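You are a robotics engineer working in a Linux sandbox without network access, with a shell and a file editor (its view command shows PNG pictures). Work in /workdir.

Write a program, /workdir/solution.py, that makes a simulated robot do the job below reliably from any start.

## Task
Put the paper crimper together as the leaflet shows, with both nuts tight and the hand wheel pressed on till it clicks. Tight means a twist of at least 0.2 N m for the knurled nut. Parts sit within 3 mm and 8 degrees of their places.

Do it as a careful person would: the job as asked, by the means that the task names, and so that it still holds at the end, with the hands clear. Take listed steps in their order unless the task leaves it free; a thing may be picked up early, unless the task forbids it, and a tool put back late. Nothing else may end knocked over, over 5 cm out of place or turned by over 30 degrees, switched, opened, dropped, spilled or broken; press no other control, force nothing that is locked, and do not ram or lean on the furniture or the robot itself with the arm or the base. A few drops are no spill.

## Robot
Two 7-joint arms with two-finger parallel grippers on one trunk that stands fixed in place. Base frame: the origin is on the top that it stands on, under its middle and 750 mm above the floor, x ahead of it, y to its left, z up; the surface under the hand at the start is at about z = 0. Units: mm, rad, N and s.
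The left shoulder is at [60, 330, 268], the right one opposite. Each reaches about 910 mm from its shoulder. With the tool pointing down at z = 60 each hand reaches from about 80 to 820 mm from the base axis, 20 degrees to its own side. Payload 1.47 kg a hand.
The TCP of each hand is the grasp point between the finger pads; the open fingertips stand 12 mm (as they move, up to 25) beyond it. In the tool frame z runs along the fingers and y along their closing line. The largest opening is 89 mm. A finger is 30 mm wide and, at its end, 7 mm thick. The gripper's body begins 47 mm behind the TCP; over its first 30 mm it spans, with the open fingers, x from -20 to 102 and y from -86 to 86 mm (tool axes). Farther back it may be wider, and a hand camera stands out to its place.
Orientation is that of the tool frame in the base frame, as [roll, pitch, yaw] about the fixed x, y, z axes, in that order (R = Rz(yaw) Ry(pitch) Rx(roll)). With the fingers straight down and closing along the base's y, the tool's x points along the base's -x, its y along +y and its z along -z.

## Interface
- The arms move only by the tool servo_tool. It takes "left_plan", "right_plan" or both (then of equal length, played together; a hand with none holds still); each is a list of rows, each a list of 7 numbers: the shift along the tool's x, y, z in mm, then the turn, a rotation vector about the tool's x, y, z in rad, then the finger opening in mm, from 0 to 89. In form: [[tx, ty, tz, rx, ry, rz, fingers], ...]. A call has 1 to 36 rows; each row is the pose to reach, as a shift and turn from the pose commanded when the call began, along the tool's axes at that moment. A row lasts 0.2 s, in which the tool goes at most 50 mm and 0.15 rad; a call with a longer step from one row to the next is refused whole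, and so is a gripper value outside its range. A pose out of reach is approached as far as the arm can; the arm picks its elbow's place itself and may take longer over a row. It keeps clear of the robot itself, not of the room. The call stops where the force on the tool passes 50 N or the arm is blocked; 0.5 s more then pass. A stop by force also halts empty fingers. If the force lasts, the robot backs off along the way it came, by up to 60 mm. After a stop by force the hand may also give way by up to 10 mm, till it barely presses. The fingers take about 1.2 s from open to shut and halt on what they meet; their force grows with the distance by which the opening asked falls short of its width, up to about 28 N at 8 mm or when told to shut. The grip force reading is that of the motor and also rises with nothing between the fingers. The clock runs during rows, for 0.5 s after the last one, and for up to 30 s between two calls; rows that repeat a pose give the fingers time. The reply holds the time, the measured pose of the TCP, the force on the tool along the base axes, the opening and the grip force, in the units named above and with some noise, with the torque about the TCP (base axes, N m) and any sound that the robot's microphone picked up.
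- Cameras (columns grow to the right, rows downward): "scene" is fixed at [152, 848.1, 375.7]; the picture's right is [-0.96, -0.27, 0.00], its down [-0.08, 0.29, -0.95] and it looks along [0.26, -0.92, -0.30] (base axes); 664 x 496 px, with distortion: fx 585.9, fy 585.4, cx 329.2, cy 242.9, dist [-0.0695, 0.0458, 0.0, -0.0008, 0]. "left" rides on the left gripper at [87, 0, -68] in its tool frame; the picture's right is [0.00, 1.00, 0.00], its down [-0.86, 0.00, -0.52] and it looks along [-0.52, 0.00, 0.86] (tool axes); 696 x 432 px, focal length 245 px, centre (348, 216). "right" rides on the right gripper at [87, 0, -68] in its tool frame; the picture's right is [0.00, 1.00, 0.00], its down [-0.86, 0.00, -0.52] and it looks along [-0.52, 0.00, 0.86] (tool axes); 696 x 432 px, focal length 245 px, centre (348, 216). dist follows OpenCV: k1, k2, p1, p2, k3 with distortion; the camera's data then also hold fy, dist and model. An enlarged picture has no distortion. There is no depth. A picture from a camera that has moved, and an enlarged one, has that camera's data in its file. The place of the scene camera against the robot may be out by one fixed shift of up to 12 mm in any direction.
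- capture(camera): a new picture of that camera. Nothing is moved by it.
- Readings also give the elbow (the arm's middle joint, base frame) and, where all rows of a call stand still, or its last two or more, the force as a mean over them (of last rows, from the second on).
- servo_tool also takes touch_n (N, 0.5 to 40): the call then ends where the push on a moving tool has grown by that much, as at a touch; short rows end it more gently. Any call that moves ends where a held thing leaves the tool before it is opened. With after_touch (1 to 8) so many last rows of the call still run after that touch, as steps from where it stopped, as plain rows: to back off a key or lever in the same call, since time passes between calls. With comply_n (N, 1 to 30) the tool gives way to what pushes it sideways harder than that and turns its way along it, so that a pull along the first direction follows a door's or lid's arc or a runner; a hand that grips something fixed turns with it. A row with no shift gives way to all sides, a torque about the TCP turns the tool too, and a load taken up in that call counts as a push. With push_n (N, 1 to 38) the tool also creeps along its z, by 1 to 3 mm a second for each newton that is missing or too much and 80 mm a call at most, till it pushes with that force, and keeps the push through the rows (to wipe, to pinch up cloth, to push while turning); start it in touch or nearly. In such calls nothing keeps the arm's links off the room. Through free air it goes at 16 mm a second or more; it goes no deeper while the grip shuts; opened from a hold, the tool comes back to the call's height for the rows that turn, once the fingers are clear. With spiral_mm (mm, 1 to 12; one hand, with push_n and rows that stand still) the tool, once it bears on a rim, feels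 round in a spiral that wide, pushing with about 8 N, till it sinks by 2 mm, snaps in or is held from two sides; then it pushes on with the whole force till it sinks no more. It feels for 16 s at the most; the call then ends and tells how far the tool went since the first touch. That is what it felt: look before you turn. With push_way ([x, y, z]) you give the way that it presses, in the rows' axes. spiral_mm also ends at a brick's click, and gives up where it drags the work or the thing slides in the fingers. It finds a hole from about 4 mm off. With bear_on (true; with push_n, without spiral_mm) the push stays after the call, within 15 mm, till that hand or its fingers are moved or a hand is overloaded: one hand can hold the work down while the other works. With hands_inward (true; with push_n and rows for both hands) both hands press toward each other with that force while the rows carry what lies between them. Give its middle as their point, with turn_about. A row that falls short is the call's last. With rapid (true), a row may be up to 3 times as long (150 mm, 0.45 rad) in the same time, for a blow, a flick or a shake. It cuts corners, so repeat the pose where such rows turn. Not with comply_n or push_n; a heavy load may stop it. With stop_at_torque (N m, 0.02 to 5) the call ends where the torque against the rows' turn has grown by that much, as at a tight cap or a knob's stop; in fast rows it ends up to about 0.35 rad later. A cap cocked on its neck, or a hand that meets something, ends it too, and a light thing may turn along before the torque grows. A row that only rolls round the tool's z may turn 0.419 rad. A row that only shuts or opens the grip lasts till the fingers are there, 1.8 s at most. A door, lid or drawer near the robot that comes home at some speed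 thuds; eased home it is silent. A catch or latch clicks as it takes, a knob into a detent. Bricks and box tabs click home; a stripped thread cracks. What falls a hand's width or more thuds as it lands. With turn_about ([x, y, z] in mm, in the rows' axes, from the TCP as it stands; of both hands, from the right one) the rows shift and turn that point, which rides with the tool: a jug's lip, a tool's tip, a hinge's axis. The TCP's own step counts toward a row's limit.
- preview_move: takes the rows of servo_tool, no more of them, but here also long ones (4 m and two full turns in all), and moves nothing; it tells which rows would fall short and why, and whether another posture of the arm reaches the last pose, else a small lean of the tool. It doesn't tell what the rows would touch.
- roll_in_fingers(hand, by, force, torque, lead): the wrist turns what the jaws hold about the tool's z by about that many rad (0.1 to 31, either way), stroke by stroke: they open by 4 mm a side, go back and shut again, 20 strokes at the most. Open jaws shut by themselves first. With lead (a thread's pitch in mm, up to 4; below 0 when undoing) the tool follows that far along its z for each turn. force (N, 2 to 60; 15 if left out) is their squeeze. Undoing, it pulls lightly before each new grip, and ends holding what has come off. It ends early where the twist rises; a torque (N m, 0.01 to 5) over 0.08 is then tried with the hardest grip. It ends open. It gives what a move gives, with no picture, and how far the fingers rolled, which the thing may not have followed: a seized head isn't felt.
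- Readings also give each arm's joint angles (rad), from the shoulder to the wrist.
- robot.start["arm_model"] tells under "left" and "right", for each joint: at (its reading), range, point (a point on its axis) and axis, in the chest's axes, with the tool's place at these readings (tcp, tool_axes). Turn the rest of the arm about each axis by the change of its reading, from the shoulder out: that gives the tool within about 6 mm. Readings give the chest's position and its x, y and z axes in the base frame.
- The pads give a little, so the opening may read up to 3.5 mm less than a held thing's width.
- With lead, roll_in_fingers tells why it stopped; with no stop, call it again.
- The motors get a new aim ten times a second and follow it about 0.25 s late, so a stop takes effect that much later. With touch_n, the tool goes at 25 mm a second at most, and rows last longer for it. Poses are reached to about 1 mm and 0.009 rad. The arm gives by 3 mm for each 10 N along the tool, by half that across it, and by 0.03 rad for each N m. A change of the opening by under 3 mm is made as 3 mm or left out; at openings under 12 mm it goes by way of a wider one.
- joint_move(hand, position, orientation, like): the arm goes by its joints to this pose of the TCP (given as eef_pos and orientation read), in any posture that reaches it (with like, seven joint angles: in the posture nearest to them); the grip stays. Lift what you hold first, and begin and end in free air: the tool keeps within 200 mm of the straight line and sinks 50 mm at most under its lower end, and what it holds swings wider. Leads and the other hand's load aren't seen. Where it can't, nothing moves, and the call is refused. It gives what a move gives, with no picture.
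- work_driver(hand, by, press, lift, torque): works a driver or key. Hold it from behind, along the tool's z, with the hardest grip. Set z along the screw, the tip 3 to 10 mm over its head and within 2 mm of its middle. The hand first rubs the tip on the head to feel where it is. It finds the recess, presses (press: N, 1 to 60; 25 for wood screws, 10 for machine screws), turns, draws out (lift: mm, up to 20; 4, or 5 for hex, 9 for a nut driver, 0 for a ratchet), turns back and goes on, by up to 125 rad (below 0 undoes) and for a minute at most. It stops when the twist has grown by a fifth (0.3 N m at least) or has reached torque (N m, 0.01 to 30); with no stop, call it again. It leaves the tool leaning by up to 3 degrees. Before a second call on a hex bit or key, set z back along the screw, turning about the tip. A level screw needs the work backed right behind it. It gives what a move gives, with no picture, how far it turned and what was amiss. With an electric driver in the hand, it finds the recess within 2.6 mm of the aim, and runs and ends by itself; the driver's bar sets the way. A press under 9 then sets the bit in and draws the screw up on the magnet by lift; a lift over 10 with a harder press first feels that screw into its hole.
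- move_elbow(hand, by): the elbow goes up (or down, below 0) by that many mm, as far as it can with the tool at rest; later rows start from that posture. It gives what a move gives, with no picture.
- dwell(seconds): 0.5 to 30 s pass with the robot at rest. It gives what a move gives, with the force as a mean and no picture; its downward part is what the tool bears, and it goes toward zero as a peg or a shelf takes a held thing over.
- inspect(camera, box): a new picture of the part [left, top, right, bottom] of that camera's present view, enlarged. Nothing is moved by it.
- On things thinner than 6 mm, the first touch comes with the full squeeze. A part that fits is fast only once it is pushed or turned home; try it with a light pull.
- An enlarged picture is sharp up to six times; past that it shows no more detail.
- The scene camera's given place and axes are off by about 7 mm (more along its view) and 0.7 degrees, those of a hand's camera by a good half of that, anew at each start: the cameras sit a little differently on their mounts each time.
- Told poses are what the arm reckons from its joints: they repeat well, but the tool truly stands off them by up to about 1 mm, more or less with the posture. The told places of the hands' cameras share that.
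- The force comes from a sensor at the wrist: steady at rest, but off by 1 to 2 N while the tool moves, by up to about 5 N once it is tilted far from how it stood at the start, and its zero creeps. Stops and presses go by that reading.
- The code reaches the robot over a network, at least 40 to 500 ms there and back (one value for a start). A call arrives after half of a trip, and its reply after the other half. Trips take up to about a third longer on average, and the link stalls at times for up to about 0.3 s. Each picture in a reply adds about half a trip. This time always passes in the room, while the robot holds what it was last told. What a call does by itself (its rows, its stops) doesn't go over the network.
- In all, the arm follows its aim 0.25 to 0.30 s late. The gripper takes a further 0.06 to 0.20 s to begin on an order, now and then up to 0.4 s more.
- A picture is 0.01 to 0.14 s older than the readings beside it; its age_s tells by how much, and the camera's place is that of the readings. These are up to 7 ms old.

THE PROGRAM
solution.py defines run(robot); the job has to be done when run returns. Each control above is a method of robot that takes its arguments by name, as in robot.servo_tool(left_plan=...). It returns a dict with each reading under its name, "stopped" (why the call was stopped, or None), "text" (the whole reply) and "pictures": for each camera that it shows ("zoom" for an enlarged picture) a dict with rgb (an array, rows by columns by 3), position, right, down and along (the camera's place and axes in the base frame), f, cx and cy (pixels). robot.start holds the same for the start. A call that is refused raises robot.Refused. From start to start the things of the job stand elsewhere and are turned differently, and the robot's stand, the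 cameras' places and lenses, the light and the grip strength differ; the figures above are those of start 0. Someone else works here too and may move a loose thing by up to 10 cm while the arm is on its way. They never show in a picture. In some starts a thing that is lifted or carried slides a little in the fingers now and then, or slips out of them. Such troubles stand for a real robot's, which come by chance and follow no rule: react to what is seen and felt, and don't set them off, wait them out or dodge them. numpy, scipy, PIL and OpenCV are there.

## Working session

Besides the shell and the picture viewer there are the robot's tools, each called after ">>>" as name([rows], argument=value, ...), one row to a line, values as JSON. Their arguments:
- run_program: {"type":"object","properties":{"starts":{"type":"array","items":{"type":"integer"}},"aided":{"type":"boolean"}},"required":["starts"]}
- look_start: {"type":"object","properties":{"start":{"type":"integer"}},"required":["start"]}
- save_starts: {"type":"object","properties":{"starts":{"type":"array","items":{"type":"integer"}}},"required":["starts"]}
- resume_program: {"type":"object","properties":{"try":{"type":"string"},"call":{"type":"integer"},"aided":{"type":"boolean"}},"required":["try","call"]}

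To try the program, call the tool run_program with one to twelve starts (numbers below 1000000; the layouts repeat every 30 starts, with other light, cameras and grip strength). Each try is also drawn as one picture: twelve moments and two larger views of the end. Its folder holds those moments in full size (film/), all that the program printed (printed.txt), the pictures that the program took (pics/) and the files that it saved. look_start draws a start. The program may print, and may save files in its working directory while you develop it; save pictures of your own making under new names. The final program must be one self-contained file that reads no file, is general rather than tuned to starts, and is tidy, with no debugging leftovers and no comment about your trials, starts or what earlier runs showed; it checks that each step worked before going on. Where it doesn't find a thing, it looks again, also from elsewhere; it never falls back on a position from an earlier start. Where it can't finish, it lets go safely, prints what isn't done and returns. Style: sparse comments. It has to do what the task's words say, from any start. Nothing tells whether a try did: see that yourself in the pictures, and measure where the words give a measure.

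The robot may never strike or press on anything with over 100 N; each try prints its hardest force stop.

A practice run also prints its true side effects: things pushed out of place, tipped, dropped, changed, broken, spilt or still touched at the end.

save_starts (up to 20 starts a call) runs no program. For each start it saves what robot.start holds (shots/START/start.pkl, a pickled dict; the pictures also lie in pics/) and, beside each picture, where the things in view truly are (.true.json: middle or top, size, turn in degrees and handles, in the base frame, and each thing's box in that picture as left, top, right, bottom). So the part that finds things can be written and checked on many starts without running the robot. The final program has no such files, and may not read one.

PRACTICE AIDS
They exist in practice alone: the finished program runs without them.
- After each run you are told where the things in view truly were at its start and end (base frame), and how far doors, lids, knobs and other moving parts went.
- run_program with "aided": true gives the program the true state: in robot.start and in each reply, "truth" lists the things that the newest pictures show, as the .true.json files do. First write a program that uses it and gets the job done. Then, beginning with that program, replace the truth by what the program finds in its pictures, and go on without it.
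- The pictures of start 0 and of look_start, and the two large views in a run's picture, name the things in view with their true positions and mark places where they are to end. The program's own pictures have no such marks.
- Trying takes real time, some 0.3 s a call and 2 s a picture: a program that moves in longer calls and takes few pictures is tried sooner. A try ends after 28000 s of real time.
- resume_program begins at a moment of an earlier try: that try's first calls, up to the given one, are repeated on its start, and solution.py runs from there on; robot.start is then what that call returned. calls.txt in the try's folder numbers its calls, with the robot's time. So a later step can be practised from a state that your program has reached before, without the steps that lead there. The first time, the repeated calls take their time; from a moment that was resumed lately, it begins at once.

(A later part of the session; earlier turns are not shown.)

```bash
cd /workdir; for s in 64 70 77 61 63; do echo == $s; grep -n -A22 -m1 " stub " runs/030_start$s/log.txt | cut -c1-170; done
```

```text
== 64
133:#497 941s   stub 0.77 [80.8  0.5 47.8]
134-#499 944s   load 0.89 [ 0.   0.  -0.1][-0.1 -0.2  0. ]
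135-#501 950s   press
136-#502 952s        press [294.6 120.6  55.1] F [0.7 4.3 0.9] 4.4 M [-2.  0.  7.]
137-#503 953s        press [294.6 120.5  55. ] F [0.5 8.7 1.4] 8.7 M [-5.  1.  5.]
138-#504 954s        press [294.7 120.4  55. ] F [-0.9 10.5  2.5] 10.5 M [-6.  1.  3.]
139-#505 956s        press [294.7 120.3  55. ] F [-1.3 13.8  3.2] 13.9 M [-6.  1.  4.]
140-#506 957s        press [294.8 120.1  55. ] F [-2.7 19.2  5. ] 19.4 M [-9.  5.  0.]
141-#507 958s        press [295.1 119.3  55.1] F [-2.1 21.   5.7] 21.1 M [-4.  5. -5.]
142-#507 958s       ! servo_tool {'heard': 'snap'} [295.1 119.3  55.1] F [-2.1 21.   5.7] op 44.4
143-#508 960s        press [295.1 119.4  55.1] F [-1.2 14.3  3.6] 14.4 M [2. 2. 3.]
144-#509 961s      press [295.1 119.3  55.1] F [-3.  22.9  5.8] 23.1 M [-5.  1. -4.]
145-#510 962s      press [295.1 118.2  55.1] F [-4.7 26.4  7.6] 26.8 M [ 2.  4. -2.]
146-#511 964s      press [295.1 116.3  55. ] F [-4.3 26.4  7.5] 26.7 M [9. 6. 1.]
147-#512 965s      press [295.1 114.5  54.6] F [-4.5 26.2  7.8] 26.6 M [11.  6.  2.]
148-#513 966s      press [295.1 114.6  54.6] F [-3.1 18.4  6.1] 18.7 M [18.  6.  9.]
149-#513 966s   release [74.6  0.9 47.5][110.  30. 111.] F [-3.1 18.4  6.1] lean 33
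150-#518 975s   frame 0.55 [-0.2 -0.1 -0.8][-0.1  0.2  0.4]
151-#521 978s   frame 0.43 [ 1.  -4.6  0.6][ 0.  -0.2 -0.1]
152-#522 978s SEATED hand wheel ov 0.64 0.72 [-0.5 -0.1  0.6][ 0.  -0.   0.4]
153->>> The crimper is together.
154-#523 981s real 1575 cpu 68
== 70
137:#496 894s   stub 0.84 [80.8 -1.  47.7]
138-#498 897s   load 0.85 [-0.  -0.   0.1][-0. -0. -0.]
139-#500 901s     ! servo_tool {'stopped': 'in row 7 (lech as was asked; the c'} [273.9  85.9  52.7] F [-1.8 -1.8 -0.1] op 44.4
140-#502 902s   load 0.84 [-0.  0.  0.][-0.  0. -0.]
141-#504 906s     ! servo_tool {'stopped': 'in row 7 (lech as was asked; the c'} [273.6  86.2  52.2] F [-1.7 -1.8 -0.3] op 44.4
142-#507 911s     ! servo_tool {'stopped': 'in row 7 (lech as was asked; the c'} [274.   86.2  51.7] F [-1.8 -1.8 -0.2] op 44.4
143-#510 916s   press
144-#511 918s        press [271.6  71.4  53.5] F [-4.4  5.3  1.7] 6.9 M [ 11. -10.  -2.]
145-#512 919s        press [271.6  71.3  53.5] F [-4.6  8.6  2.4] 9.8 M [12. -9. -7.]
146-#513 920s        press [271.6  71.2  53.5] F [-5.3 11.8  3.1] 12.9 M [12. -9. -9.]
147-#514 922s        press [271.3  70.   53.5] F [-6.4 16.9  4.3] 18.1 M [  3.  -9. -17.]
148-#514 922s       ! servo_tool {'heard': 'snap'} [271.3  70.   53.5] F [-6.4 16.9  4.3] op 44.4
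149-#515 923s        press [271.3  70.   53.5] F [-6.1 10.8  3. ] 12.4 M [ 7. -9. -9.]
150-#516 925s      press [271.3  70.   53.5] F [-6.5 19.1  4.3] 20.2 M [  3. -10. -14.]
151-#517 926s      press [271.9  69.2  53.4] F [-5.1 21.   4.6] 21.6 M [ 13. -10. -20.]
152-#518 927s      press [272.6  66.8  53.4] F [-4.4 21.4  4.4] 21.8 M [ 12.  -9. -23.]
153-#519 928s      press [273.   63.5  53.5] F [-2.6 18.7  3.2] 18.9 M [ 15. -12. -14.]
154-#520 930s      press [273.   63.6  53.5] F [-1.9 10.1  1.5] 10.3 M [ 21. -14.  -3.]
155-#520 930s   release [74.4 -1.9 48.2][-127.   -0. -127.] F [-1.9 10.1  1.5] lean 61
156-#525 938s   frame 0.68 [ 1.5 -6.4  1. ][ 0.1 -0.1 -0.7]
157-#526 938s SEATED hand wheel ov 0.91 0.76 [-0.6  0.3 -1.3][-0.1  0.1 -0.1]
158->>> The crimper is together.
159-#527 942s real 1493 cpu 65
== 77
133:#488 963s   stub 0.82 [-80.8  -0.1  47.7]
134-#490 966s   load 0.87 [ 0.1 -0.  -0.1][-0.   0.  -0.1]
135-#492 970s     ! servo_tool {'stopped': 'in row 9 (lech as was asked; the c'} [187.2 -70.3  58.9] F [-0.9  0.3  0.3] op 44.5
136-#494 972s   load 0.88 [ 0. -0. -0.][-0.  0. -0.]
137-#496 976s     ! servo_tool {'stopped': 'in row 9 (lech as was asked; the c'} [187.4 -70.4  59.5] F [-0.7  0.   0.4] op 44.5
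138-#499 981s     ! servo_tool {'stopped': 'in row 9 (lech as was asked; the c'} [187.3 -70.4  59.7] F [-1.1  0.   0.3] op 44.5
139-#502 986s     ! servo_tool {'stopped': 'in row 9 (lech as was asked; the c'} [187.1 -70.6  58.4] F [-0.6 -0.3  0.4] op 44.5
140-#505 991s     ! servo_tool {'stopped': 'in row 9 (lech as was asked; the c'} [186.8 -69.3  59.5] F [-0.7 -0.4  0.5] op 44.5
141-#508 997s   press
142-#509 999s        press [201.2 -65.6  58.8] F [-4.1 -1.1  0.7] 4.2 M [-6.  5. -1.]
143-#510 1000s        press [201.6 -66.   59. ] F [-8.  -2.4  0.9] 8.4 M [-5.  7.  6.]
144-#511 1002s        press [201.7 -66.1  59.2] F [-9.6 -2.8  0.7] 10.0 M [-6.  5.  3.]
145-#512 1003s        press [202.1 -66.1  59.4] F [-13.6  -3.2   0.7] 14.0 M [-10.  14.   9.]
146-#513 1004s        press [202.4 -65.9  59.4] F [-17.4  -2.1   2.8] 17.5 M [-3.  9. 14.]
147-#514 1006s        press [203.8 -66.   59.5] F [-19.1  -2.7   1.2] 19.3 M [-1. 15. 22.]
148-#514 1006s       ! servo_tool {'heard': 'snap'} [203.8 -66.   59.5] F [-19.1  -2.7   1.2] op 44.5
149-#515 1007s        press [203.8 -66.   59.5] F [-16.2  -1.5   1.6] 16.3 M [-4. 16. 15.]
150-#516 1009s      press [203.9 -65.9  59.5] F [-19.5  -4.1   0.7] 19.9 M [-1. 14. 21.]
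151-#517 1010s      press [205.8 -65.9  59.7] F [-21.   -4.9   2.7] 21.6 M [-5. 10. 15.]
152-#518 1011s      press [207.8 -66.   59.5] F [-20.7  -5.    2.2] 21.3 M [-6. 12. 12.]
153-#519 1013s      press [208.5 -66.   60. ] F [-21.4  -6.3   2.2] 22.3 M [-5.  9. 16.]
154-#520 1014s      press [208.3 -65.7  59.8] F [-17.   -7.3   1.1] 18.5 M [-6. 11.  7.]
155-#520 1014s   release [-76.4  -5.2  48.8][ 68. -70. -70.] F [-17.   -7.3   1.1] lean 57
== 61
142:#524 917s   stub 0.84 [-80.8   0.6  47.7]
143-#526 920s   load 0.85 [ 0. -0. -0.][-0.   0.  -0.1]
144-#528 925s   press
145-#529 927s        press [151.5 -82.9  51.5] F [-3.5 -3.5 -0.8] 4.9 M [  2.   1. -11.]
146-#530 928s        press [151.7 -82.9  51.8] F [-6.1 -4.7 -0.6] 7.7 M [ 3.  1. -6.]
147-#531 929s        press [151.7 -82.7  51.7] F [-8.  -6.3  0. ] 10.2 M [ 2.  0. -9.]
148-#532 930s        press [152.2 -82.7  52.5] F [-11.3  -8.6  -0.2] 14.2 M [-2.  4. -9.]
149-#533 932s        press [153.2 -82.6  53.2] F [-13.4  -9.5   0. ] 16.4 M [0. 5. 1.]
150-#533 932s       ! servo_tool {'heard': 'snap'} [153.2 -82.6  53.2] F [-13.4  -9.5   0. ] op 44.4
151-#534 933s        press [153.3 -82.8  52.6] F [-9.9 -6.7  0.3] 12.0 M [2. 4. 4.]
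152-#535 934s      press [153.3 -82.3  53.3] F [-13.8  -9.8   0.2] 16.9 M [-3.  9.  6.]
153-#536 936s      press [153.5 -82.4  53.1] F [-16.2 -11.5   0.6] 19.9 M [-4. 12. 12.]
154-#537 937s      press [155.7 -80.8  53.3] F [-16.1 -11.6   0.3] 19.8 M [-8. 15.  4.]
155-#538 938s      press [157.4 -78.9  53.6] F [-16.2 -11.2   0. ] 19.7 M [-16.  12. -17.]
156-#539 939s      press [158.5 -79.3  52.5] F [-11.1  -8.4  -1.3] 13.9 M [-15.  20. -11.]
157-#539 939s   release [-75.5  -1.   48.5][ 110.  -30. -111.] F [-11.1  -8.4  -1.3] lean 60
158-#543 945s     REFUSED joint_move it found no way ther [ 102.2 -120.4  278.5]
159-#545 951s     REFUSED joint_move it found no way ther [ 102.2 -120.4  278.5]
160-#547 952s   frame 0.52 [ 2.2  5.6 -0.5][-0.4 -0.1 -2.8]
161-#548 952s SEATED hand wheel ov 0.97 0.67 [-0.6 -1.2  0.1][0.3 0.1 0.3]
162->>> The crimper is together.
163-#549 956s real 1576 cpu 77
== 63
138:#511 1106s   stub 0.65 [-80.8   0.6  47.8]
139-#513 1110s   load 0.85 [ 0.  0. -0.][ 0.1  0.  -0.2]
140-#515 1116s   press
141-#516 1118s        press [299.9 -81.   57.1] F [-0.1 -1.1 -0.4] 1.1 M [-7. -8. -4.]
142-#517 1119s        press [299.6 -80.9  57.3] F [-0.2 -3.9 -1.2] 3.9 M [-10.  -9.  -4.]
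143-#518 1121s        press [299.3 -81.1  57.2] F [ 0.3 -5.2 -0.5] 5.2 M [-8. -9. -6.]
144-#519 1122s        press [298.4 -80.8  58.4] F [ 1.8 -9.7 -1. ] 9.9 M [-16.  -7.  -4.]
145-#520 1124s        press [298.3 -80.5  59.3] F [  2.6 -13.1  -0.7] 13.4 M [-19.  -7.  -3.]
146-#521 1125s        press [297.3 -79.5  59.5] F [  3.3 -17.5  -2.6] 17.8 M [-25.  -7.  -4.]
147-#521 1125s       ! servo_tool {'heard': 'snap'} [297.3 -79.5  59.5] F [  3.3 -17.5  -2.6] op 44.5
148-#522 1127s        press [298.3 -79.4  59.2] F [  0.9 -12.1  -2.1] 12.1 M [-32. -10.  11.]
149-#523 1128s      press [297.7 -79.   59.6] F [  3.2 -18.3  -2.9] 18.6 M [-27.  -9.   3.]
150-#524 1130s      press [297.  -77.8  59.8] F [  3.6 -18.7  -2.8] 19.0 M [-33. -11.  -4.]
151-#525 1131s      press [296.8 -74.8  59.9] F [  3.6 -18.8  -2.8] 19.1 M [-30. -10.  -3.]
152-#526 1133s      press [296.2 -71.8  59.7] F [  2.8 -16.6  -2.5] 16.8 M [-30. -12.  -2.]
153-#527 1134s      press [296.9 -71.7  58.4] F [  0.8 -10.8  -1.4] 10.8 M [-23. -10.   2.]
154-#527 1134s   release [-70.3   1.1  49.8][ 23. -87. -24.] F [  0.8 -10.8  -1.4] lean 32
155-#532 1143s   frame 0.45 [-0.  -0.4 -1. ][ 0.   0.1 -0.2]
156-#535 1147s   frame 0.47 [ 0.1 -0.7  0.5][-0.  -0.1  0. ]
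157-#538 1150s   frame 0.43 [0.6 0.9 0.4][0.1 0.  0.3]
158-#539 1150s NOT SEATED hand wheel ov 0.95 0.10 [ 0.9 -0.   1.2][-0.   1.5 -0.2]
159->>> hand wheel: it is not seen on its seat
160-#582 1238s survey [278.9  20.1   0.2][ -0.  -0. 103.] [array([-1.9,  1.1,  0.4]), array([-3.1, -1.4,  1.9])] {'bea': [], 'pre': [[226, -446]], 'dri': [[512, -568], [5
```

```bash
cd /workdir; grep -n -A75 -m1 "locate hand wheel" runs/030_start60/log.txt | cut -c1-190
```

```text
133:#548 1029s locate hand wheel [316. 160.] -> [316.8 157.7  23.7][ -0.   0. -29.] up [-0. -0.  1.] 0.70 3
134-#548 1029s plan left c2.6 w45 g13 60>33 seat
135-#556 1053s picked ov 0.95 0.89 op 44.4 held [-0.   0.   0.1] F [-0.9 -0.1 -0.6]
136-#556 1053s insert
137-#558 1058s   load 0.83 [-2.  -0.3  2.3][ 0.2 -0.4 -0.5]
138-#559 1058s   frame 0.76 [ 0.2  2.5 -0.8][ 0.2 -0.1 -0.4]
139-#561 1061s   frame 0.76 [ 0.9 -0.4  0.5][-0.1 -0.1  0. ]
140-#562 1061s   stub 0.75 [80.8  0.5 47.6]
141-#564 1065s   load 0.87 [ 3.5 -0.   3.5][ 0.  -2.8 -0.1]
142-#566 1070s   press
143-#567 1072s        press [354.5 -13.9  64.6] F [ 1.2 -1.2  0.1] 1.7 M [  2. -11.   8.]
144-#568 1073s        press [354.3 -13.8  64.6] F [ 3.8 -0.3 -0.3] 3.8 M [  0. -11.   9.]
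145-#569 1075s        press [354.1 -13.8  64.9] F [ 5.9  0.6 -0.7] 5.9 M [  2. -13.   6.]
146-#570 1076s        press [354.  -13.8  64.9] F [8.3 0.5 0.1] 8.3 M [  4. -14.   5.]
147-#571 1078s        press [353.9 -13.8  65.5] F [10.8  0.5 -0.4] 10.8 M [  5. -17.   3.]
148-#572 1079s        press [353.2 -13.8  66.5] F [16.4  0.1 -0.8] 16.4 M [  4. -36.  14.]
149-#573 1082s        press [373.1 -10.7  63.8] F [-0.6  0.1 -0.4] 0.6 M [ 2. -8.  3.]
150-#573 1082s   press FAILED it did not click 
151-#573 1082s insert FAILED it did not click 
152->>> hand wheel: it did not click
153-#574 1084s set_down
154-#577 1094s   release [ 85.5 180.6  24.3][ -0.   0. -38.] F [-0.8 -0.2  1.1] lean 63
155-#589 1109s locate hand wheel [317.4 158.6] -> [318.1 158.6  23.9][ -0.  -0. -29.] up [ 0. -0.  1.] 0.73 3
156-#589 1109s plan left c2.6 w45 g13 60>33 seat
157-#597 1134s picked ov 0.95 0.91 op 44.4 held [-0.1  0.   0.6] F [-0.8  0.  -0.6]
158-#597 1134s insert
159-#599 1138s   load 0.83 [-1.4 -0.3  3.1][ 0.1 -0.7 -0.3]
160-#600 1138s   frame 0.78 [-0.7  0.4 -0.4][0.1 0.1 0. ]
161-#602 1142s   frame 0.77 [ 0.6 -0.6  0.3][-0.2 -0.1  0. ]
162-#603 1142s   stub 0.59 [80.8  0.8 47.8]
163-#605 1145s   load 0.85 [ 0.  0. -0.][ 0.  -0.2 -0. ]
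164-#607 1151s   press
165-#608 1153s        press [356.6 -14.8  60.2] F [ 1.4 -1.2  0.1] 1.8 M [  3. -12.  10.]
166-#609 1154s        press [356.3 -14.7  60.3] F [ 3.3 -1.2 -0.6] 3.5 M [  7. -21.  13.]
167-#610 1155s        press [356.2 -14.7  60.4] F [ 4.6 -0.3 -1. ] 4.6 M [  6. -19.  13.]
168-#611 1157s        press [355.7 -14.5  60.8] F [ 8.7 -1.  -1.1] 8.8 M [  3. -25.  15.]
169-#612 1158s        press [355.6 -14.5  61.1] F [10.6  0.4 -0.9] 10.6 M [  6. -26.  10.]
170-#613 1160s        press [355.1 -14.6  62.3] F [14.9 -1.  -0.9] 14.9 M [  5. -34.  12.]
171-#614 1162s        press [375.  -10.5  59.3] F [-0.6  0.  -0.5] 0.6 M [ 2. -8.  3.]
172-#614 1162s   press FAILED it did not click 
173-#614 1162s insert FAILED it did not click 
174->>> hand wheel: it did not click
175-#615 1164s set_down
176-#618 1175s   release [ 87.4 181.3  25.2][ -0.   0. -38.] F [-1.   0.4  2.5] lean 61
177-#630 1190s locate hand wheel [318.8 159.5] -> [318.1 157.9  23.7][  0.  -0. -29.] up [0. 0. 1.] 0.72 3
178-#630 1190s plan left c2.5 w45 g13 60>33 seat
179-#638 1213s picked ov 0.95 0.90 op 44.4 held [-0.3  0.   0.4] F [-0.7 -0.1 -0.8]
180-#638 1213s insert
181-#640 1218s   load 0.83 [ 1.4 -0.3  0.9][ 0.3  0.2 -0.5]
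182-#641 1218s   frame 0.77 [-0.8  0.5 -0.6][ 0.1  0.1 -0. ]
183-#643 1222s   frame 0.76 [ 1.1 -0.5  0.7][-0.1 -0.1 -0. ]
184-#644 1222s   stub 0.67 [80.8  0.9 47.8]
185-#646 1225s   load 0.87 [ 0. -0. -0.][ 0.1 -0.  -0.1]
186-#648 1230s   press
187-#649 1232s        press [352.8 -15.9  57.6] F [ 2.1 -0.8 -0.7] 2.2 M [-2. -5. 10.]
188-#650 1233s        press [352.6 -15.9  57.6] F [ 3.6 -1.4 -1.3] 3.9 M [  3. -14.  11.]
189-#651 1235s        press [352.5 -15.9  57.8] F [ 4.8 -0.5 -1.4] 4.8 M [  1. -12.  12.]
190-#652 1236s        press [352.1 -15.8  58.2] F [ 8.5  0.1 -1. ] 8.5 M [ -1. -15.  12.]
191-#653 1237s        press [352.  -15.9  59.1] F [11.8 -2.4 -1.8] 12.0 M [  1. -19.  10.]
192-#654 1239s        press [351.7 -15.8  59.6] F [14.9 -1.3 -1.4] 15.0 M [  1. -25.  10.]
193-#655 1242s        press [371.2 -12.   56.7] F [-0.8  0.3 -0.4] 0.9 M [ -1. -11.   6.]
194-#655 1242s   press FAILED it did not click 
195-#655 1242s insert FAILED it did not click 
196->>> hand wheel: it did not click
197-#656 1244s set_down
198-#659 1254s   release [ 86.9 181.1  24.2][  0.   0. -38.] F [-1.1 -0.1  0.2] lean 60
199-#671 1269s locate hand wheel [318.9 159. ] -> [319.5 159.2  23.9][ 0. -0. 61.] up [0. 0. 1.] 0.73 3
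200-#671 1269s plan left c2.5 w45 g13 60>33 seat
201-#679 1292s     ! servo_tool {'stopped': 'in row 6 (leanded pose is now the '} [326.2 166.  134.7] F [-0.9 -0.2 -0.6] op 20.4
202-#680 1293s pick FAILED it slipped out of the fingers 0.90
203->>> hand wheel: it slipped out of the fingers
204-#724 1376s survey [259.4 -34.3   0.3][-0. -0.  9.] [array([-2.1,  0.6,  5.5]), array([1.8, 1.9, 0.7])] {'bea': [], 'pre': [[236, -446]], 'dri': [[514, -568], [508, -386], [526, -380], [3
205-#734 1391s locate hand wheel [312. 154.] -> [313.4 152.2  23.8][  0.   0. 145.] up [-0.  0.  1.] 0.72 3
206-#734 1391s plan left c2.5 w45 g13 60>33 seat
207-#742 1414s     ! servo_tool {'stopped': 'in row 8 (leanded pose is now the '} [316.2 161.2 181.9] F [-1.1  0.1 -0.2] op 14.4
208-#743 1416s pick FAILED it slipped out of the fingers 0.92
```

```bash
cd /workdir; grep -E "load|slip|picked" runs/030_start60/log.txt | cut -c1-120 | head -70; sed -n '208,400p' runs/030_start60/log.txt | grep -v "  press \[" | cut -c1-170
```

```text
#63 111s picked ov 0.94 0.77 op 19.6 held [ 0.1  0.  -0.1] F [-0.4 -0.1 -1.2]
#65 114s   load 0.86 [-0.9 -0.9  0.2][-0.3 -0.1  0.1]
#69 120s   load 0.84 [-0.2 -0.   0.1][-0.6 -0.  -0.3]
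#96 172s picked ov 0.7 0.84 op 19.6 held [-0.2  0.   0.3] F [ 0.2 -0.1 -1. ]
#98 176s   load 0.94 [-0.4 -0.3 -0.2][ 0.2 -0.1  0.1]
#102 182s   load 0.93 [-0.5 -0.   0.7][0.1 0.2 0.2]
#128 231s picked ov 0.87 0.61 op 28.8 held [-0.2  0.  -0.3] F [-0.4 -0.1 -1.3]
#130 236s   load 0.66 [ 0.1 -0.3 -1.6][-0.1  0.6 -0.1]
#134 241s   load 0.67 [ 0.1 -0.  -0.7][-0.1  0.5 -0.1]
#160 289s picked ov 0.73 0.57 op 28.8 held [ 0.1  0.  -0.6] F [-0.3 -0.2 -1.6]
#162 293s   load 0.66 [ 1.3 -0.3 -2. ][ 0.   0.7 -0.1]
#166 299s   load 0.69 [-0.   0.  -0.3][ 0.   0.2 -0.1]
#193 349s picked ov 0.96 0.77 op 19.6 held [ 0.1  0.  -0.1] F [-0.4 -0.1 -0.2]
#195 351s   load 0.83 [-0.4 -0.7  1.1][-0.1  0.4 -0.8]
#199 356s   load 0.82 [ 0.1  0.  -0.1][-0.1  0.2 -0.3]
#225 404s picked ov 0.89 0.87 op 26.0 held [ 0.5  0.  -0.4] F [-0.3 -0.7 -0.1]
#227 406s   load 0.86 [-0.3 -0.8  0.1][ 0.  -0.4 -0.3]
#249 448s picked ov 0.96 0.79 op 19.6 held [-0.3  0.   0.6] F [-0.5 -0.4 -0.6]
#251 450s   load 0.83 [-0.9 -0.7  1.2][-0.1  0.3 -1. ]
#255 456s   load 0.82 [0.1 0.  1.3][-0.1  0.  -0.4]
#281 503s picked ov 0.98 0.87 op 32.0 held [0.3 0.  0.2] F [-0.6  0.2 -5. ]
#286 508s   load 0.88 [-0.8 -0.9  0.2][ 0.2  0.1 -0.2]
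#290 513s   load 0.87 [ 0. -0.  0.][ 0.   0.1 -0. ]
#317 559s pick FAILED it slipped out of the fingers 0.64
>>> nut: it slipped out of the fingers
#379 670s picked ov 0.67 0.67 op 26.4 held [0.1 0.  0.4] F [-0.6 -0.5 -0.6]
#381 672s   load 0.74 [-0.2 -0.6 -0.7][ 0.2  0.2 -0. ]
#385 677s   load 0.77 [-0. -0.  0.][ 0.1  0.2 -0.1]
#455 839s picked ov 0.82 0.63 op 26.8 held [-0.1  0.   0.2] F [-0.2 -0.2 -0.2]
#457 843s   load 0.75 [ 1.2 -0.6 -1.1][-0.   0.1 -0.1]
#479 886s picked ov 0.68 0.57 op 26.0 held [ 0.  0. -0.] F [-0.4 -0.6 -0.6]
#481 890s   load 0.72 [-1.2 -0.5  0.2][ 0.1  0.5 -0.1]
#485 896s   load 0.84 [ 0.1 -0.  -0.1][-0.   0.1  0. ]
#556 1053s picked ov 0.95 0.89 op 44.4 held [-0.   0.   0.1] F [-0.9 -0.1 -0.6]
#558 1058s   load 0.83 [-2.  -0.3  2.3][ 0.2 -0.4 -0.5]
#564 1065s   load 0.87 [ 3.5 -0.   3.5][ 0.  -2.8 -0.1]
#597 1134s picked ov 0.95 0.91 op 44.4 held [-0.1  0.   0.6] F [-0.8  0.  -0.6]
#599 1138s   load 0.83 [-1.4 -0.3  3.1][ 0.1 -0.7 -0.3]
#605 1145s   load 0.85 [ 0.  0. -0.][ 0.  -0.2 -0. ]
#638 1213s picked ov 0.95 0.90 op 44.4 held [-0.3  0.   0.4] F [-0.7 -0.1 -0.8]
#640 1218s   load 0.83 [ 1.4 -0.3  0.9][ 0.3  0.2 -0.5]
#646 1225s   load 0.87 [ 0. -0. -0.][ 0.1 -0.  -0.1]
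#680 1293s pick FAILED it slipped out of the fingers 0.90
>>> hand wheel: it slipped out of the fingers
#743 1416s pick FAILED it slipped out of the fingers 0.92
>>> hand wheel: it slipped out of the fingers
#805 1538s picked ov 0.95 0.91 op 44.4 held [0.3 0.  0.5] F [-0.7 -0.2 -0.7]
#807 1542s   load 0.82 [ 1.1 -0.3  0.5][ 0.2  0.1 -0.5]
#813 1549s   load 0.87 [-0.  0. -0.][ 0.  -0.1 -0.1]
#847 1618s picked ov 0.95 0.92 op 44.4 held [ 0.1  0.  -0. ] F [-0.7 -0.2 -0.8]
#849 1623s   load 0.83 [ 1.1 -0.3  0.8][-0.   0.3 -0.3]
#855 1630s   load 0.86 [-0.  0.  0.][-0.1  0.  -0.1]
#890 1702s pick FAILED it slipped out of the fingers 0.67
>>> hand wheel: it slipped out of the fingers
#953 1823s picked ov 0.72 0.61 op 44.4 held [-0.4  0.   0.3] F [-0.5 -0.2 -0.7]
#955 1829s   load 0.75 [ 0.6 -0.5 -0. ][ 0.1 -1.1 -0.3]
#961 1836s   load 0.77 [ 0.1 -0.  -0.1][-0.  -0.1 -0.1]
#743 1416s pick FAILED it slipped out of the fingers 0.92
>>> hand wheel: it slipped out of the fingers
#787 1497s survey [259.5 -33.9   0.6][-0. -0.  9.] [array([-2.1,  0.6,  5.5]), array([1.8, 1.9, 0.7])] {'bea': [], 'pre': [], 'dri': [[514, -568], [506, -386], [336, -528
#797 1513s locate hand wheel [308. 116.] -> [310.2 114.2  23.7][ -0.  -0. -13.] up [ 0. -0.  1.] 0.72 3
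#797 1513s plan left c2.6 w45 g13 60>33 seat
#805 1538s picked ov 0.95 0.91 op 44.4 held [0.3 0.  0.5] F [-0.7 -0.2 -0.7]
#805 1538s insert
#807 1542s   load 0.82 [ 1.1 -0.3  0.5][ 0.2  0.1 -0.5]
#808 1542s   frame 0.78 [-0.6  1.7 -0.9][ 0.2  0.1 -0.7]
#810 1546s   frame 0.75 [ 1.1 -0.5  0.6][-0.1 -0.1  0. ]
#811 1546s   stub 0.65 [80.8  0.8 47.8]
#813 1549s   load 0.87 [-0.  0. -0.][ 0.  -0.1 -0.1]
#815 1554s   press
#822 1566s   press FAILED it did not click 
#822 1566s insert FAILED it did not click 
>>> hand wheel: it did not click
#823 1568s set_down
#826 1578s     ! servo_tool {'stopped': 'in row 13 (luch as was asked; the '} [314.9 125.4  43. ] F [-0.7  0.3  0.7] op 44.4
#827 1579s   release [ 71.7 138.9  27.8][ -0.   0. -21.] F [-0.3 -0.2  0.6] lean 60
#839 1594s locate hand wheel [310.3 115.3] -> [310.1 114.3  23.9][ -0.   0. 136.] up [-0.  0.  1.] 0.69 3
#839 1594s plan left c2.6 w45 g13 60>33 seat
#847 1618s picked ov 0.95 0.92 op 44.4 held [ 0.1  0.  -0. ] F [-0.7 -0.2 -0.8]
#847 1618s insert
#849 1623s   load 0.83 [ 1.1 -0.3  0.8][-0.   0.3 -0.3]
#850 1623s   frame 0.77 [-0.9  0.6 -0.6][ 0.1  0.1 -0. ]
#852 1626s   frame 0.75 [ 0.9 -0.6  0.6][-0.2 -0.1  0. ]
#853 1626s   stub 0.66 [80.8  0.8 47.8]
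#855 1630s   load 0.86 [-0.  0.  0.][-0.1  0.  -0.1]
#857 1635s   press
#864 1647s   press FAILED it did not click 
#864 1647s insert FAILED it did not click 
>>> hand wheel: it did not click
#865 1649s set_down
#868 1659s   release [ 71.9 138.9  24.5][  0.  -0. 127.] F [-0.9 -0.1 -0.3] lean 60
#880 1674s locate hand wheel [310.6 115.5] -> [309.8  98.2  18.6][ 22. -17.  72.] up [0.4 0.1 0.9] 0.67 3
#880 1674s plan right c2.7 w45 g13 38>30 seat
#889 1700s     ! servo_tool {'stopped': 'in row 5 (rimanded pose is now the'} [309.3  99.8 105.5] F [-0.7  0.4  0.5] op 0.8
#890 1702s pick FAILED it slipped out of the fingers 0.67
>>> hand wheel: it slipped out of the fingers
#935 1784s survey [259.4 -33.8   0.7][ 0. -0.  9.] [array([-2.1,  0.6,  5.5]), array([1.8, 1.9, 0.7])] {'bea': [], 'pre': [[228, -446]], 'dri': [[514, -568], [508, -386],
#945 1801s locate hand wheel [312.  98.] -> [312.2  96.5  18.3][ 22. -20. 106.] up [ 0.4 -0.1  0.9] 0.76 3
#945 1801s plan left c2.6 w45 g13 30>37 seat
#953 1823s picked ov 0.72 0.61 op 44.4 held [-0.4  0.   0.3] F [-0.5 -0.2 -0.7]
#953 1823s insert
#955 1829s   load 0.75 [ 0.6 -0.5 -0. ][ 0.1 -1.1 -0.3]
#956 1829s   frame 0.82 [ 0.6  0.9 -0.4][ 0.   0.2 -0.7]
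#958 1833s   frame 0.70 [ 0.6 -0.6  0.6][ 0.2  0.2 -0.1]
#959 1833s   stub 0.72 [80.8  1.2 47.7]
#961 1836s   load 0.77 [ 0.1 -0.  -0.1][-0.  -0.1 -0.1]
#963 1842s   press
#970 1854s   press FAILED it did not click 
#970 1854s insert FAILED it did not click 
>>> hand wheel: it did not click
#971 1856s set_down
#974 1867s     ! servo_tool {'stopped': 'in row 10 (luch as was asked; the '} [313.8  95.   42.7] F [-0.4  0.1  0.3] op 44.4
#974 1867s set_down FAILED something lies where it was to go 
>>> hand wheel: something lies where it was to go
>>> Stopped: the hand wheel could not be fitted. Not fitted: hand wheel
#975 1869s set_down
#978 1877s     ! servo_tool {'stopped': 'in row 11 (luch as was asked; the '} [309.4 210.6  51.6] F [-0.2  0.   0.8] op 44.4
#978 1877s set_down FAILED something lies where it was to go 
>>> something lies where it was to go
#979 1879s set_down
#982 1885s     ! servo_tool {'stopped': 'in row 8 (lech as was asked; the c'} [311.2 324.5  60.5] F [-0.2 -0.7  0.8] op 44.4
#982 1885s set_down FAILED something lies where it was to go 
>>> something lies where it was to go
#983 1888s set_down
#986 1895s     ! servo_tool {'stopped': 'in row 11 (luch as was asked; the '} [409.5 264.8  42.6] F [-0.4 -0.1  0.5] op 44.4
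#986 1895s set_down FAILED something lies where it was to go 
>>> something lies where it was to go
#987 1897s set_down
#990 1904s     ! servo_tool {'stopped': 'in row 9 (lech as was asked; the c'} [219.7 270.3  58.7] F [ 1.4 -0.4  0.2] op 44.4
#990 1904s set_down FAILED something lies where it was to go 
>>> something lies where it was to go
#992 1910s real 3483 cpu 178
```

```bash
cd /workdir; for s in 65 66 78; do echo == $s; grep -B7 -A2 -m2 "see_frame FAILED" runs/030_start$s/log.txt | cut -c1-170; ls runs/030_start$s | grep see_frame_fail | head -5; done; grep -m1 -A3 -B3 "touch" runs/030_start60/calls.txt | cut -c1-400
```

```text
== 65
#291 534s   frame 0.65 [-0.   0.2 -0.2][-0.1 -0.   0.2]
#292 534s SEATED pressure block ov 0.94 0.89 [-0.5  0.  -0.4][ 0.  -0.3 -0.3]
#301 546s locate bridge plate [ 242. -212.] -> [ 240.  -214.5    9. ][-0. -0. 92.] up [ 0. -0.  1.] 0.75 3
#301 546s plan right c1.2 w14 g13 23>23 seat
#309 568s picked ov 0.98 0.91 op 14.1 held [-0.5  0.   0.2] F [-0.5 -0.2 -4.9]
#309 568s insert
#311 570s   load 0.77 [ 0.4  0.1 -0. ][-0.1  0.1 -0.1]
#312 570s   see_frame FAILED the frame is not where it was 0.00
#312 570s insert FAILED the frame is not where it was 
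>>> bridge plate: the frame is not where it was
--
#315 578s   release [-58.5 168.1   9.6][ -0.  -0. -62.] F [-0.3 -0.2 -4.9] lean 22
#362 664s survey [260.1 -38.    0.4][  0.  -0. 154.] [array([-3.9, -1.2, -0.9]), array([2.5, 1.4, 2.4])] {'bea': [], 'pre': [], 'dri': [[508, -568], [496, -356], [240, -3
#371 676s locate bridge plate [ 242. -212.] -> [ 240.1 -214.3    8.9][ 0. -0. 92.] up [0. 0. 1.] 0.82 3
#371 676s plan right c1.2 w14 g13 23>22 seat
#379 699s picked ov 0.97 0.89 op 14.1 held [-0.2  0.  -0.2] F [-0.2 -0.3 -4.9]
#379 699s insert
#381 700s   load 0.76 [0.3 0.1 0.3][ 0.  -0.  -0.1]
#382 700s   see_frame FAILED the frame is not where it was 0.00
#382 700s insert FAILED the frame is not where it was 
>>> bridge plate: the frame is not where it was
v0312_see_frame_fail.jpg
v0382_see_frame_fail.jpg
v0452_see_frame_fail.jpg
v0522_see_frame_fail.jpg
v0592_see_frame_fail.jpg
== 66
#313 510s   frame 0.63 [-1.  -1.2 -0.6][-0.3  0.   0.1]
#314 510s SEATED pressure block ov 0.98 0.77 [ 0.4  0.2 -1. ][-0.2 -0.3  0.2]
#323 521s locate bridge plate [ 242. -212.] -> [ 240.9 -214.6   10. ][-0.  0. 92.] up [-0. -0.  1.] 0.66 3
#323 521s plan right c1.2 w14 g13 23>22 seat
#331 540s picked ov 0.98 0.90 op 14.0 held [0.2 0.  0.1] F [ 0.7 -0.3 -5.1]
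#331 540s insert
#333 542s   load 0.84 [-2.1 -0.4  4.8][ 0.  -1.  -0.6]
#334 542s   see_frame FAILED the frame is not where it was 0.00
#334 542s insert FAILED the frame is not where it was 
>>> bridge plate: the frame is not where it was
--
#338 551s   release [-193.    76.    10.5][  0.  -0. -14.] F [ 0.4 -0.3 -5.2] lean 23
#385 617s survey [259.2  -6.    0.5][  0.  -0. 106.] [array([ 1.1,  4.5, -5.2]), array([3.6, 5.2, 2.7])] {'bea': [], 'pre': [], 'dri': [[512, -568], [498, -358], [554, 45
#394 626s locate bridge plate [ 242. -210.] -> [ 240.8 -214.4    9.3][ 0. -0. 93.] up [ 0. -0.  1.] 0.72 3
#394 626s plan right c1.2 w14 g13 23>23 seat
#402 647s picked ov 0.98 0.92 op 14.0 held [-0.3  0.   0.1] F [-0.2 -0.7 -5.1]
#402 647s insert
#404 649s   load 0.85 [ 0.5 -0.5  0.3][ 0.2 -0.1 -0.4]
#405 649s   see_frame FAILED the frame is not where it was 0.00
#405 649s insert FAILED the frame is not where it was 
>>> bridge plate: the frame is not where it was
v0334_see_frame_fail.jpg
v0405_see_frame_fail.jpg
v0475_see_frame_fail.jpg
v0545_see_frame_fail.jpg
v0615_see_frame_fail.jpg
== 78
#520 872s locate nut [ 298. -122.] -> [ 296.5 -125.3   12.1][-42.  41.  84.] up [-0.8  0.   0.6] 0.63 3
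#520 872s plan right c3.5 w26 g7 25>56 seat
#528 893s picked ov 0.7 0.59 op 26.9 held [-0.1  0.  -0.1] F [-0.5 -0.5 -0.9]
#528 893s insert
#529 893s     REFUSED joint_move it found no way ther [239.2  22.1 304.9]
#531 895s     REFUSED joint_move it found no way ther [239.2  22.1 304.9]
#533 898s   load 0.78 [-0.6  0.5 -0. ][-0.4  0.   0.7]
#534 898s   see_frame FAILED the frame is not where it was 0.00
#534 898s insert FAILED the frame is not where it was 
>>> nut: the frame is not where it was
--
#537 906s   release [-100.9  -57.4   12.9][-1. 53.  4.] F [-0.3  0.4  0.7] lean 24
#584 984s survey [242.4 -21.8  -0. ][ 0. -0. 87.] [array([-0. ,  1.5, -5.6]), array([-2.2, -0.9, -1.7])] {'bea': [], 'pre': [[222, -442]], 'dri': [[504, -376], [332, -520
#593 992s locate nut [ 298. -122.] -> [ 296.4 -125.3   11.6][-42.  41.  84.] up [-0.8  0.   0.6] 0.55 3
#593 992s plan right c3.1 w26 g13 14>60 seat
#601 1013s picked ov 0.77 0.66 op 26.0 held [-0.4  0.   0.1] F [-0.2 -0.5 -0.9]
#601 1013s insert
#603 1016s   load 0.82 [0.8 0.5 0.1][-0.  -1.   0.1]
#604 1016s   see_frame FAILED the frame is not where it was 0.00
#604 1016s insert FAILED the frame is not where it was 
>>> nut: the frame is not where it was
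v0534_see_frame_fail.jpg
v0604_see_frame_fail.jpg
v0674_see_frame_fail.jpg
v0834_see_frame_fail.jpg
```

```bash
cd /workdir; python -c "
import cv2,numpy as np
ims=[cv2.resize(cv2.imread(p),(464,288)) for p in ['runs/030_start65/v0312_see_frame_fail.jpg','runs/030_start66/v0334_see_frame_fail.jpg','runs/030_start78/v0534_see_frame_fail.jpg']]
cv2.imwrite('tmp_a.png',np.hstack(ims))"; head -c 1500 runs/030_start60/calls.txt
```

```text
1 1.1 s servo_tool
2 2.4 s servo_tool
3 5.0 s joint_move
4 6.4 s servo_tool
5 11.3 s joint_move
6 11.6 s capture
7 13.2 s joint_move
8 13.4 s capture
9 18.3 s joint_move
10 18.6 s capture
11 22.7 s joint_move
12 22.9 s capture
13 25.5 s joint_move
14 25.8 s capture
15 26.2 s inspect
16 28.8 s joint_move
17 29.0 s capture
18 29.4 s inspect
19 34.4 s joint_move
20 34.6 s capture
21 35.0 s inspect
22 36.9 s joint_move
23 37.1 s capture
24 37.5 s inspect
25 41.9 s joint_move
26 43.2 s servo_tool
27 46.0 s joint_move
28 46.2 s capture
29 48.0 s joint_move
30 48.2 s capture
31 53.1 s joint_move
32 53.3 s capture
33 57.5 s joint_move
34 57.8 s capture
35 67.1 s joint_move
36 67.4 s capture
37 67.7 s inspect
38 70.5 s joint_move
39 70.7 s capture
40 71.1 s inspect
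41 76.2 s joint_move
42 76.4 s capture
43 76.8 s inspect
44 78.7 s joint_move
45 78.9 s capture
46 79.2 s inspect
47 85.0 s joint_move
48 85.2 s capture
49 85.6 s inspect
50 87.3 s joint_move
51 87.6 s capture
52 87.9 s inspect
53 91.1 s joint_move
54 91.3 s capture
55 91.7 s inspect
56 96.7 s joint_move
57 98.9 s servo_tool
58 101.2 s servo_tool
59 101.5 s inspect
60 105.1 s servo_tool
61 106.3 s servo_tool
62 108.0 s servo_tool
63 111.2 s servo_tool
64 114.1 s joint_move
65 114.3 s inspect
66 115.0 s inspect
67 117.0 s servo_tool
68 119.5 s servo_tool
69 119.8 s inspect
70 120.5 s inspect
71 122.0 s servo_tool
72 127.7 s servo_tool
73 129.5 s servo_tool
74 132.3 s servo_tool
75 134.4 s servo_tool
76 137.1 s joint_move
77 
```

View /workdir/tmp_a.png

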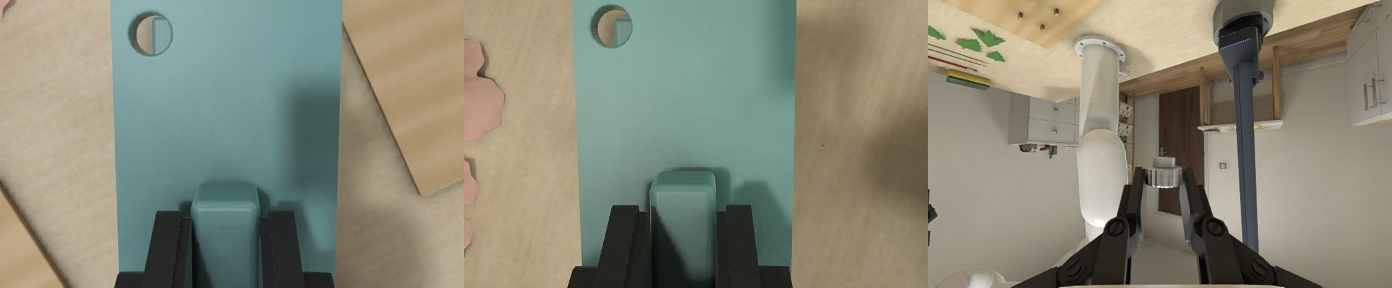

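```bash
cd /workdir; for s in 61 71; do echo == $s; head -42 runs/030_start$s/log.txt | cut -c1-230; done
```

```text
== 61
#46 73s survey [228.4 -19.8   0.1][-0. -0. 41.] [array([-0.6,  0.4,  3.5]), array([ 2.1,  2.2, -5.8])] {'bea': [[276, -346], [388, -376]], 'pre': [[350, -304], [344, -168]], 'dri': [[200, 324], [512, -568], [504, -366], [334, -522
#46 73s end -1
#55 84s locate bearing block [ 276. -346.] -> [ 273.8 -345.5   21.6][ 0. -0.  7.] up [0. 0. 1.] 0.75 3
#55 84s plan right c3.4 w20 g13 8>8 seat
#59 92s pick FAILED it is no longer where it was 0.03
>>> bearing block: it is no longer where it was
#69 103s locate bearing block [ 276. -346.] -> [ 276.3 -345.5   21.6][ 20. 117. 117.] up [ 0.  1. -0.] 0.00 3
#78 114s locate bearing block [ 300. -250.] -> [ 300.9 -249.9   21.6][-0. -0.  9.] up [ 0. -0.  1.] 0.75 3
#78 114s plan right c2.8 w20 g13 15>15 seat
#86 130s picked ov 0.95 0.84 op 19.6 held [ 0.1  0.  -0.1] F [-0.3 -0.5 -1. ]
#86 130s insert
#88 132s   load 0.88 [-0.1 -0.5 -0.9][-0.1  0.3 -0.1]
#89 132s   frame 0.64 [-1.2 -0.2  0.2][ 0.  -0.   0.3]
#92 137s   load 0.86 [-0.1 -0.4  0.1][-0.9  0.1 -0.2]
#93 137s   frame 0.62 [ 0.6 -0.2  0.7][-0.   0.1  0.1]
#95 144s   release [-50.3   0.1  53.5][-0.  0. -0.] F [-0.3 -0.2 -0.6] lean 15
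#100 152s   frame 0.63 [ 0.2  0.7 -1.1][ 0.  -0.1 -0.2]
#101 152s SEATED bearing block ov 0.53 0.77 [-0.2 -0.2 -0.1][0.2 0.2 0.3]
#110 160s locate bearing block [ 388. -376.] -> [ 389.3 -379.5   10.7][117. -20. 117.] up [ 1. -0. -0.] 0.69 3
#110 160s plan right c3.3 w26 g13 30>60 [ 260. -316.   22.]
#113 170s pick FAILED the right hand fell short 
>>> bearing block: the right hand fell short
#123 178s locate bearing block [ 388. -376.] -> [ 389.2 -379.2   10.5][117. -20. 117.] up [ 1. -0.  0.] 0.67 3
#123 178s plan right c4.6 w26 g13 45>45 [ 316. -236.   22.]
#126 188s     ! servo_tool {'stopped': 'in row 8 (rit at 50 N (the reading'} [ 402.5 -383.4  102.2] F [0.6 0.  0.2] op 39.2
#126 188s pick FAILED the right hand fell short 
>>> bearing block: the right hand fell short
#136 199s locate bearing block [ 388. -376.] -> [ 389.3 -378.7    9.3][117. -20. 117.] up [ 1. -0. -0.] 0.70 3
#136 199s plan right c7.5 w26 g13 30>60 [ 316. -236.   22.]
#144 218s picked ov 0.96 0.82 op 26.0 held [ 0.2  0.  -0. ] F [ 0.3 -0.5 -1.2]
#144 218s set_down
#146 222s   load 0.87 [ 0.3 -0.7 -1.6][ 0.   0.5 -0.2]
#148 228s   release [ -75.2 -220.7   22.8][   0.    0. -101.] F [0.  0.5 0.8] lean 60
#160 244s locate bearing block [ 316. -236.] -> [ 316.8 -234.9   21.5][  0.  -0. 121.] up [0. 0. 1.] 0.80 3
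#160 244s plan right c2.5 w20 g13 15>15 seat
#168 261s picked ov 0.96 0.84 op 19.6 held [-0.2  0.  -0.1] F [-0.4  0.  -1.2]
#168 261s insert
#170 264s   load 0.85 [-0.2 -0.7 -1. ][-0.4  0.  -0.1]
#171 264s   frame 0.68 [ 1.6 -0.3  0.4][0.  0.1 0. ]
#174 269s   load 0.87 [-0.1 -0.   0. ][-0.8  0.2 -0.7]
#175 269s   frame 0.69 [-0.7  0.2  0.5][-0. -0. -0.]
#177 276s   release [49.5  0.4 53.9][-0. -0.  0.] F [-0.2 -0.1 -1.1] lean 15
== 71
#46 75s survey [299.7  -4.9   0.1][-0.  0. 59.] [array([-0.1,  6.3, -1.8]), array([2. , 0.4, 5.9])] {'bea': [[200, -332], [388, -378]], 'pre': [[378, -268], [364, -330]], 'dri': [[196, 314], [512, -568], [496, -374], [332, -528]],
#46 75s end -1
#55 89s locate bearing block [ 200. -332.] -> [ 199.8 -331.    21.4][-0. -0. 28.] up [ 0. -0.  1.] 0.73 3
#55 89s plan right c4.4 w20 g13 23>22 seat
#63 108s picked ov 0.92 0.76 op 19.8 held [ 0.2  0.  -0.3] F [-0.3 -0.1 -0.8]
#63 108s insert
#65 111s   load 0.80 [ 1.  -0.  -1.6][ 1.1 -0.2  0.4]
#66 111s   frame 0.66 [-0.2 -0.1  0.5][0.1 0.1 0.1]
#69 116s   load 0.79 [-0.4 -0.   0.5][0.2 0.  0.2]
#70 116s   frame 0.71 [ 0.3 -0.4  0.2][-0.1 -0.1  0. ]
#72 124s   release [50.3  0.3 50.9][-0.  0. -0.] F [ 0.  -0.4 -0.6] lean 23
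#77 134s   frame 0.65 [ 0.2  0.5 -1.2][ 0.  -0.1  0. ]
#78 134s SEATED bearing block ov 0.87 0.81 [ 0.1 -0.2 -0.5][-0.  -0.2 -0.6]
#87 144s locate bearing block [ 388. -378.] -> [ 387.9 -382.2    9. ][122. -11. 122.] up [ 1. -0.  0.] 0.65 3
#87 144s plan right c3.5 w26 g13 30>60 [ 334. -170.   22.]
#92 156s     ! servo_tool {'stopped': 'in row 3 (riuch as was asked; the '} [ 401.4 -385.2   77.5] F [-0.3  0.  -0.1] op 38.8
#92 156s pick FAILED something is in the fingers' way 0.80
>>> bearing block: something is in the fingers' way
#102 166s locate bearing block [ 388. -378.] -> [ 387.8 -382.1    9.3][ -8. -90.  -8.] up [ 1.  0. -0.] 0.65 3
#102 166s plan right c4.3 w26 g13 53>37 [ 334. -170.   22.]
#105 177s     ! servo_tool {'stopped': 'in row 8 (rit at 50 N (the reading'} [ 405.8 -385.1   90.8] F [-0.5  0.3 -0.1] op 38.8
#105 177s pick FAILED the right hand fell short 
>>> bearing block: the right hand fell short
#115 190s locate bearing block [ 388. -378.] -> [ 387.8 -382.     9. ][122. -11. 122.] up [ 1. -0. -0.] 0.64 3
#115 190s plan right c7.5 w26 g13 30>60 [ 334. -170.   22.]
#123 210s picked ov 0.98 0.81 op 25.8 held [ 0.3  0.  -0.3] F [-0.3  0.1 -1. ]
#123 210s set_down
#125 214s   load 0.89 [ 0.3 -0.3 -1.8][0.1 0.4 0. ]
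#126 217s     ! servo_tool {'stopped': 'in row 8 (rig outside); the comman', 'hardest press of base, trunk or arm so far': '46 N'} [ 366.5 -187.1  102.9] F [ 0.2  0.4 -1. ] op 25.8
#126 217s set_down FAILED the right hand fell short 0.89
>>> bearing block: the right hand fell short
#127 219s   ! servo_tool {'heard': 'thud', 'hardest press of base, trunk or arm so far': '46 N'} [ 367.5 -187.2  278.1] F [-0.1  0.  -0.9] op 25.8
#127 219s set_down
#128 223s     ! joint_move {'hardest press of base, trunk or arm so far': '46 N'} [ 340.7 -158.9  282.6] F [-0.3  0.  -1.2] op 25.8
#129 225s     ! servo_tool {'hardest press of base, trunk or arm so far': '46 N'} [ 340.5 -159.6   86.4] F [-0.6  0.  -1.5] op 25.8
#130 229s     ! servo_tool {'hardest press of base, trunk or arm so far': '46 N'} [ 341.2 -159.2   42.3] F [-0.9 -0.2  1. ] op 25.8
#130 229s   release [-123.5 -115.1   20. ][-127.   -1. -126.] F [-0.9 -0.2  1. ] lean 31
#131 230s       ! servo_tool {'hardest press of base, trunk or arm so far': '46 N'} [ 341.2 -159.2   42.2] F [-0.5  0.  -0.4] op 33.8
#132 233s       ! servo_tool {'hardest press of base, trunk or arm so far': '46 N'} [ 340.1 -159.   279.1] F [-0.6  0.1 -0.3] op 33.8
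#133 235s       ! servo_tool {'hardest press of base, trunk or arm so far': '46 N'} [ 340.3 -159.   278.9] F [-0.6  0.  -0.5] op 69.9
#134 238s   ! joint_move {'hardest press of base, trunk or arm so far': '46 N'} [ 393.7 -229.4  273.7] F [-0.5 -0.3 -0.1] op 70.3
#137 240s   ! joint_move {'hardest press of base, trunk or arm so far': '46 N'} [ 414.  -196.8  276.1] F [-0.2 -0.2 -0.1] op 69.9
```

```bash
cd /workdir; python -c "
import cv2,numpy as np
ims=[cv2.imread(f'runs/030_start{s}/v0046_survey.png')[20:300,400:680] for s in (61,71)]
a=np.hstack([cv2.resize(i,None,fx=2,fy=2,interpolation=cv2.INTER_NEAREST) for i in ims])
b=cv2.imread('runs/030_start71/v0087_locate.jpg'); b=cv2.resize(b,(a.shape[1],int(b.shape[0]*a.shape[1]/b.shape[1])))
cv2.imwrite('tmp_a.png',np.vstack([a,b]))"; ls runs/030_start71/film | head -20; grep -i -E "bottle|glue" runs/030_start71/printed.txt | head; ls runs/030_start71/pics | sed -n 1,90p | tr '\n' ' '
```

```text
00_0s.png
01_43s.png
02_102s.png
03_152s.png
04_219s.png
05_355s.png
06_499s.png
07_765s.png
08_937s.png
09_1102s.png
10_1361s.png
11_1531s.png
000_left.json 000_left.png 000_right.json 000_right.png 000_scene.json 000_scene.png 008_left.json 008_left.png 010_left.json 010_left.png 013_left.json 013_left.png 015_left.json 015_left.png 018_left.json 018_left.png 019_zoom.json 019_zoom.png 021_left.json 021_left.png 022_zoom.json 022_zoom.png 025_left.json 025_left.png 026_zoom.json 026_zoom.png 028_left.json 028_left.png 029_zoom.json 029_zoom.png 035_right.json 035_right.png 037_right.json 037_right.png 040_right.json 040_right.png 042_right.json 042_right.png 045_right.json 045_right.png 046_zoom.json 046_zoom.png 048_right.json 048_right.png 049_zoom.json 049_zoom.png 052_right.json 052_right.png 053_zoom.json 053_zoom.png 055_right.json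 055_right.png 056_zoom.json 056_zoom.png 059_right.json 059_right.png 060_zoom.json 060_zoom.png 062_right.json 062_right.png 063_zoom.json 063_zoom.png 066_right.json 066_right.png 067_zoom.json 067_zoom.png 072_zoom.json 072_zoom.png 080_zoom.json 080_zoom.png 081_zoom.json 081_zoom.png 085_zoom.json 085_zoom.png 086_zoom.json 086_zoom.png 095_zoom.json 095_zoom.png 096_zoom.json 096_zoom.png 098_right.json 098_right.png 099_zoom.json 099_zoom.png 101_right.json 101_right.png 102_zoom.json 102_zoom.png 105_right.json 105_right.png 
```

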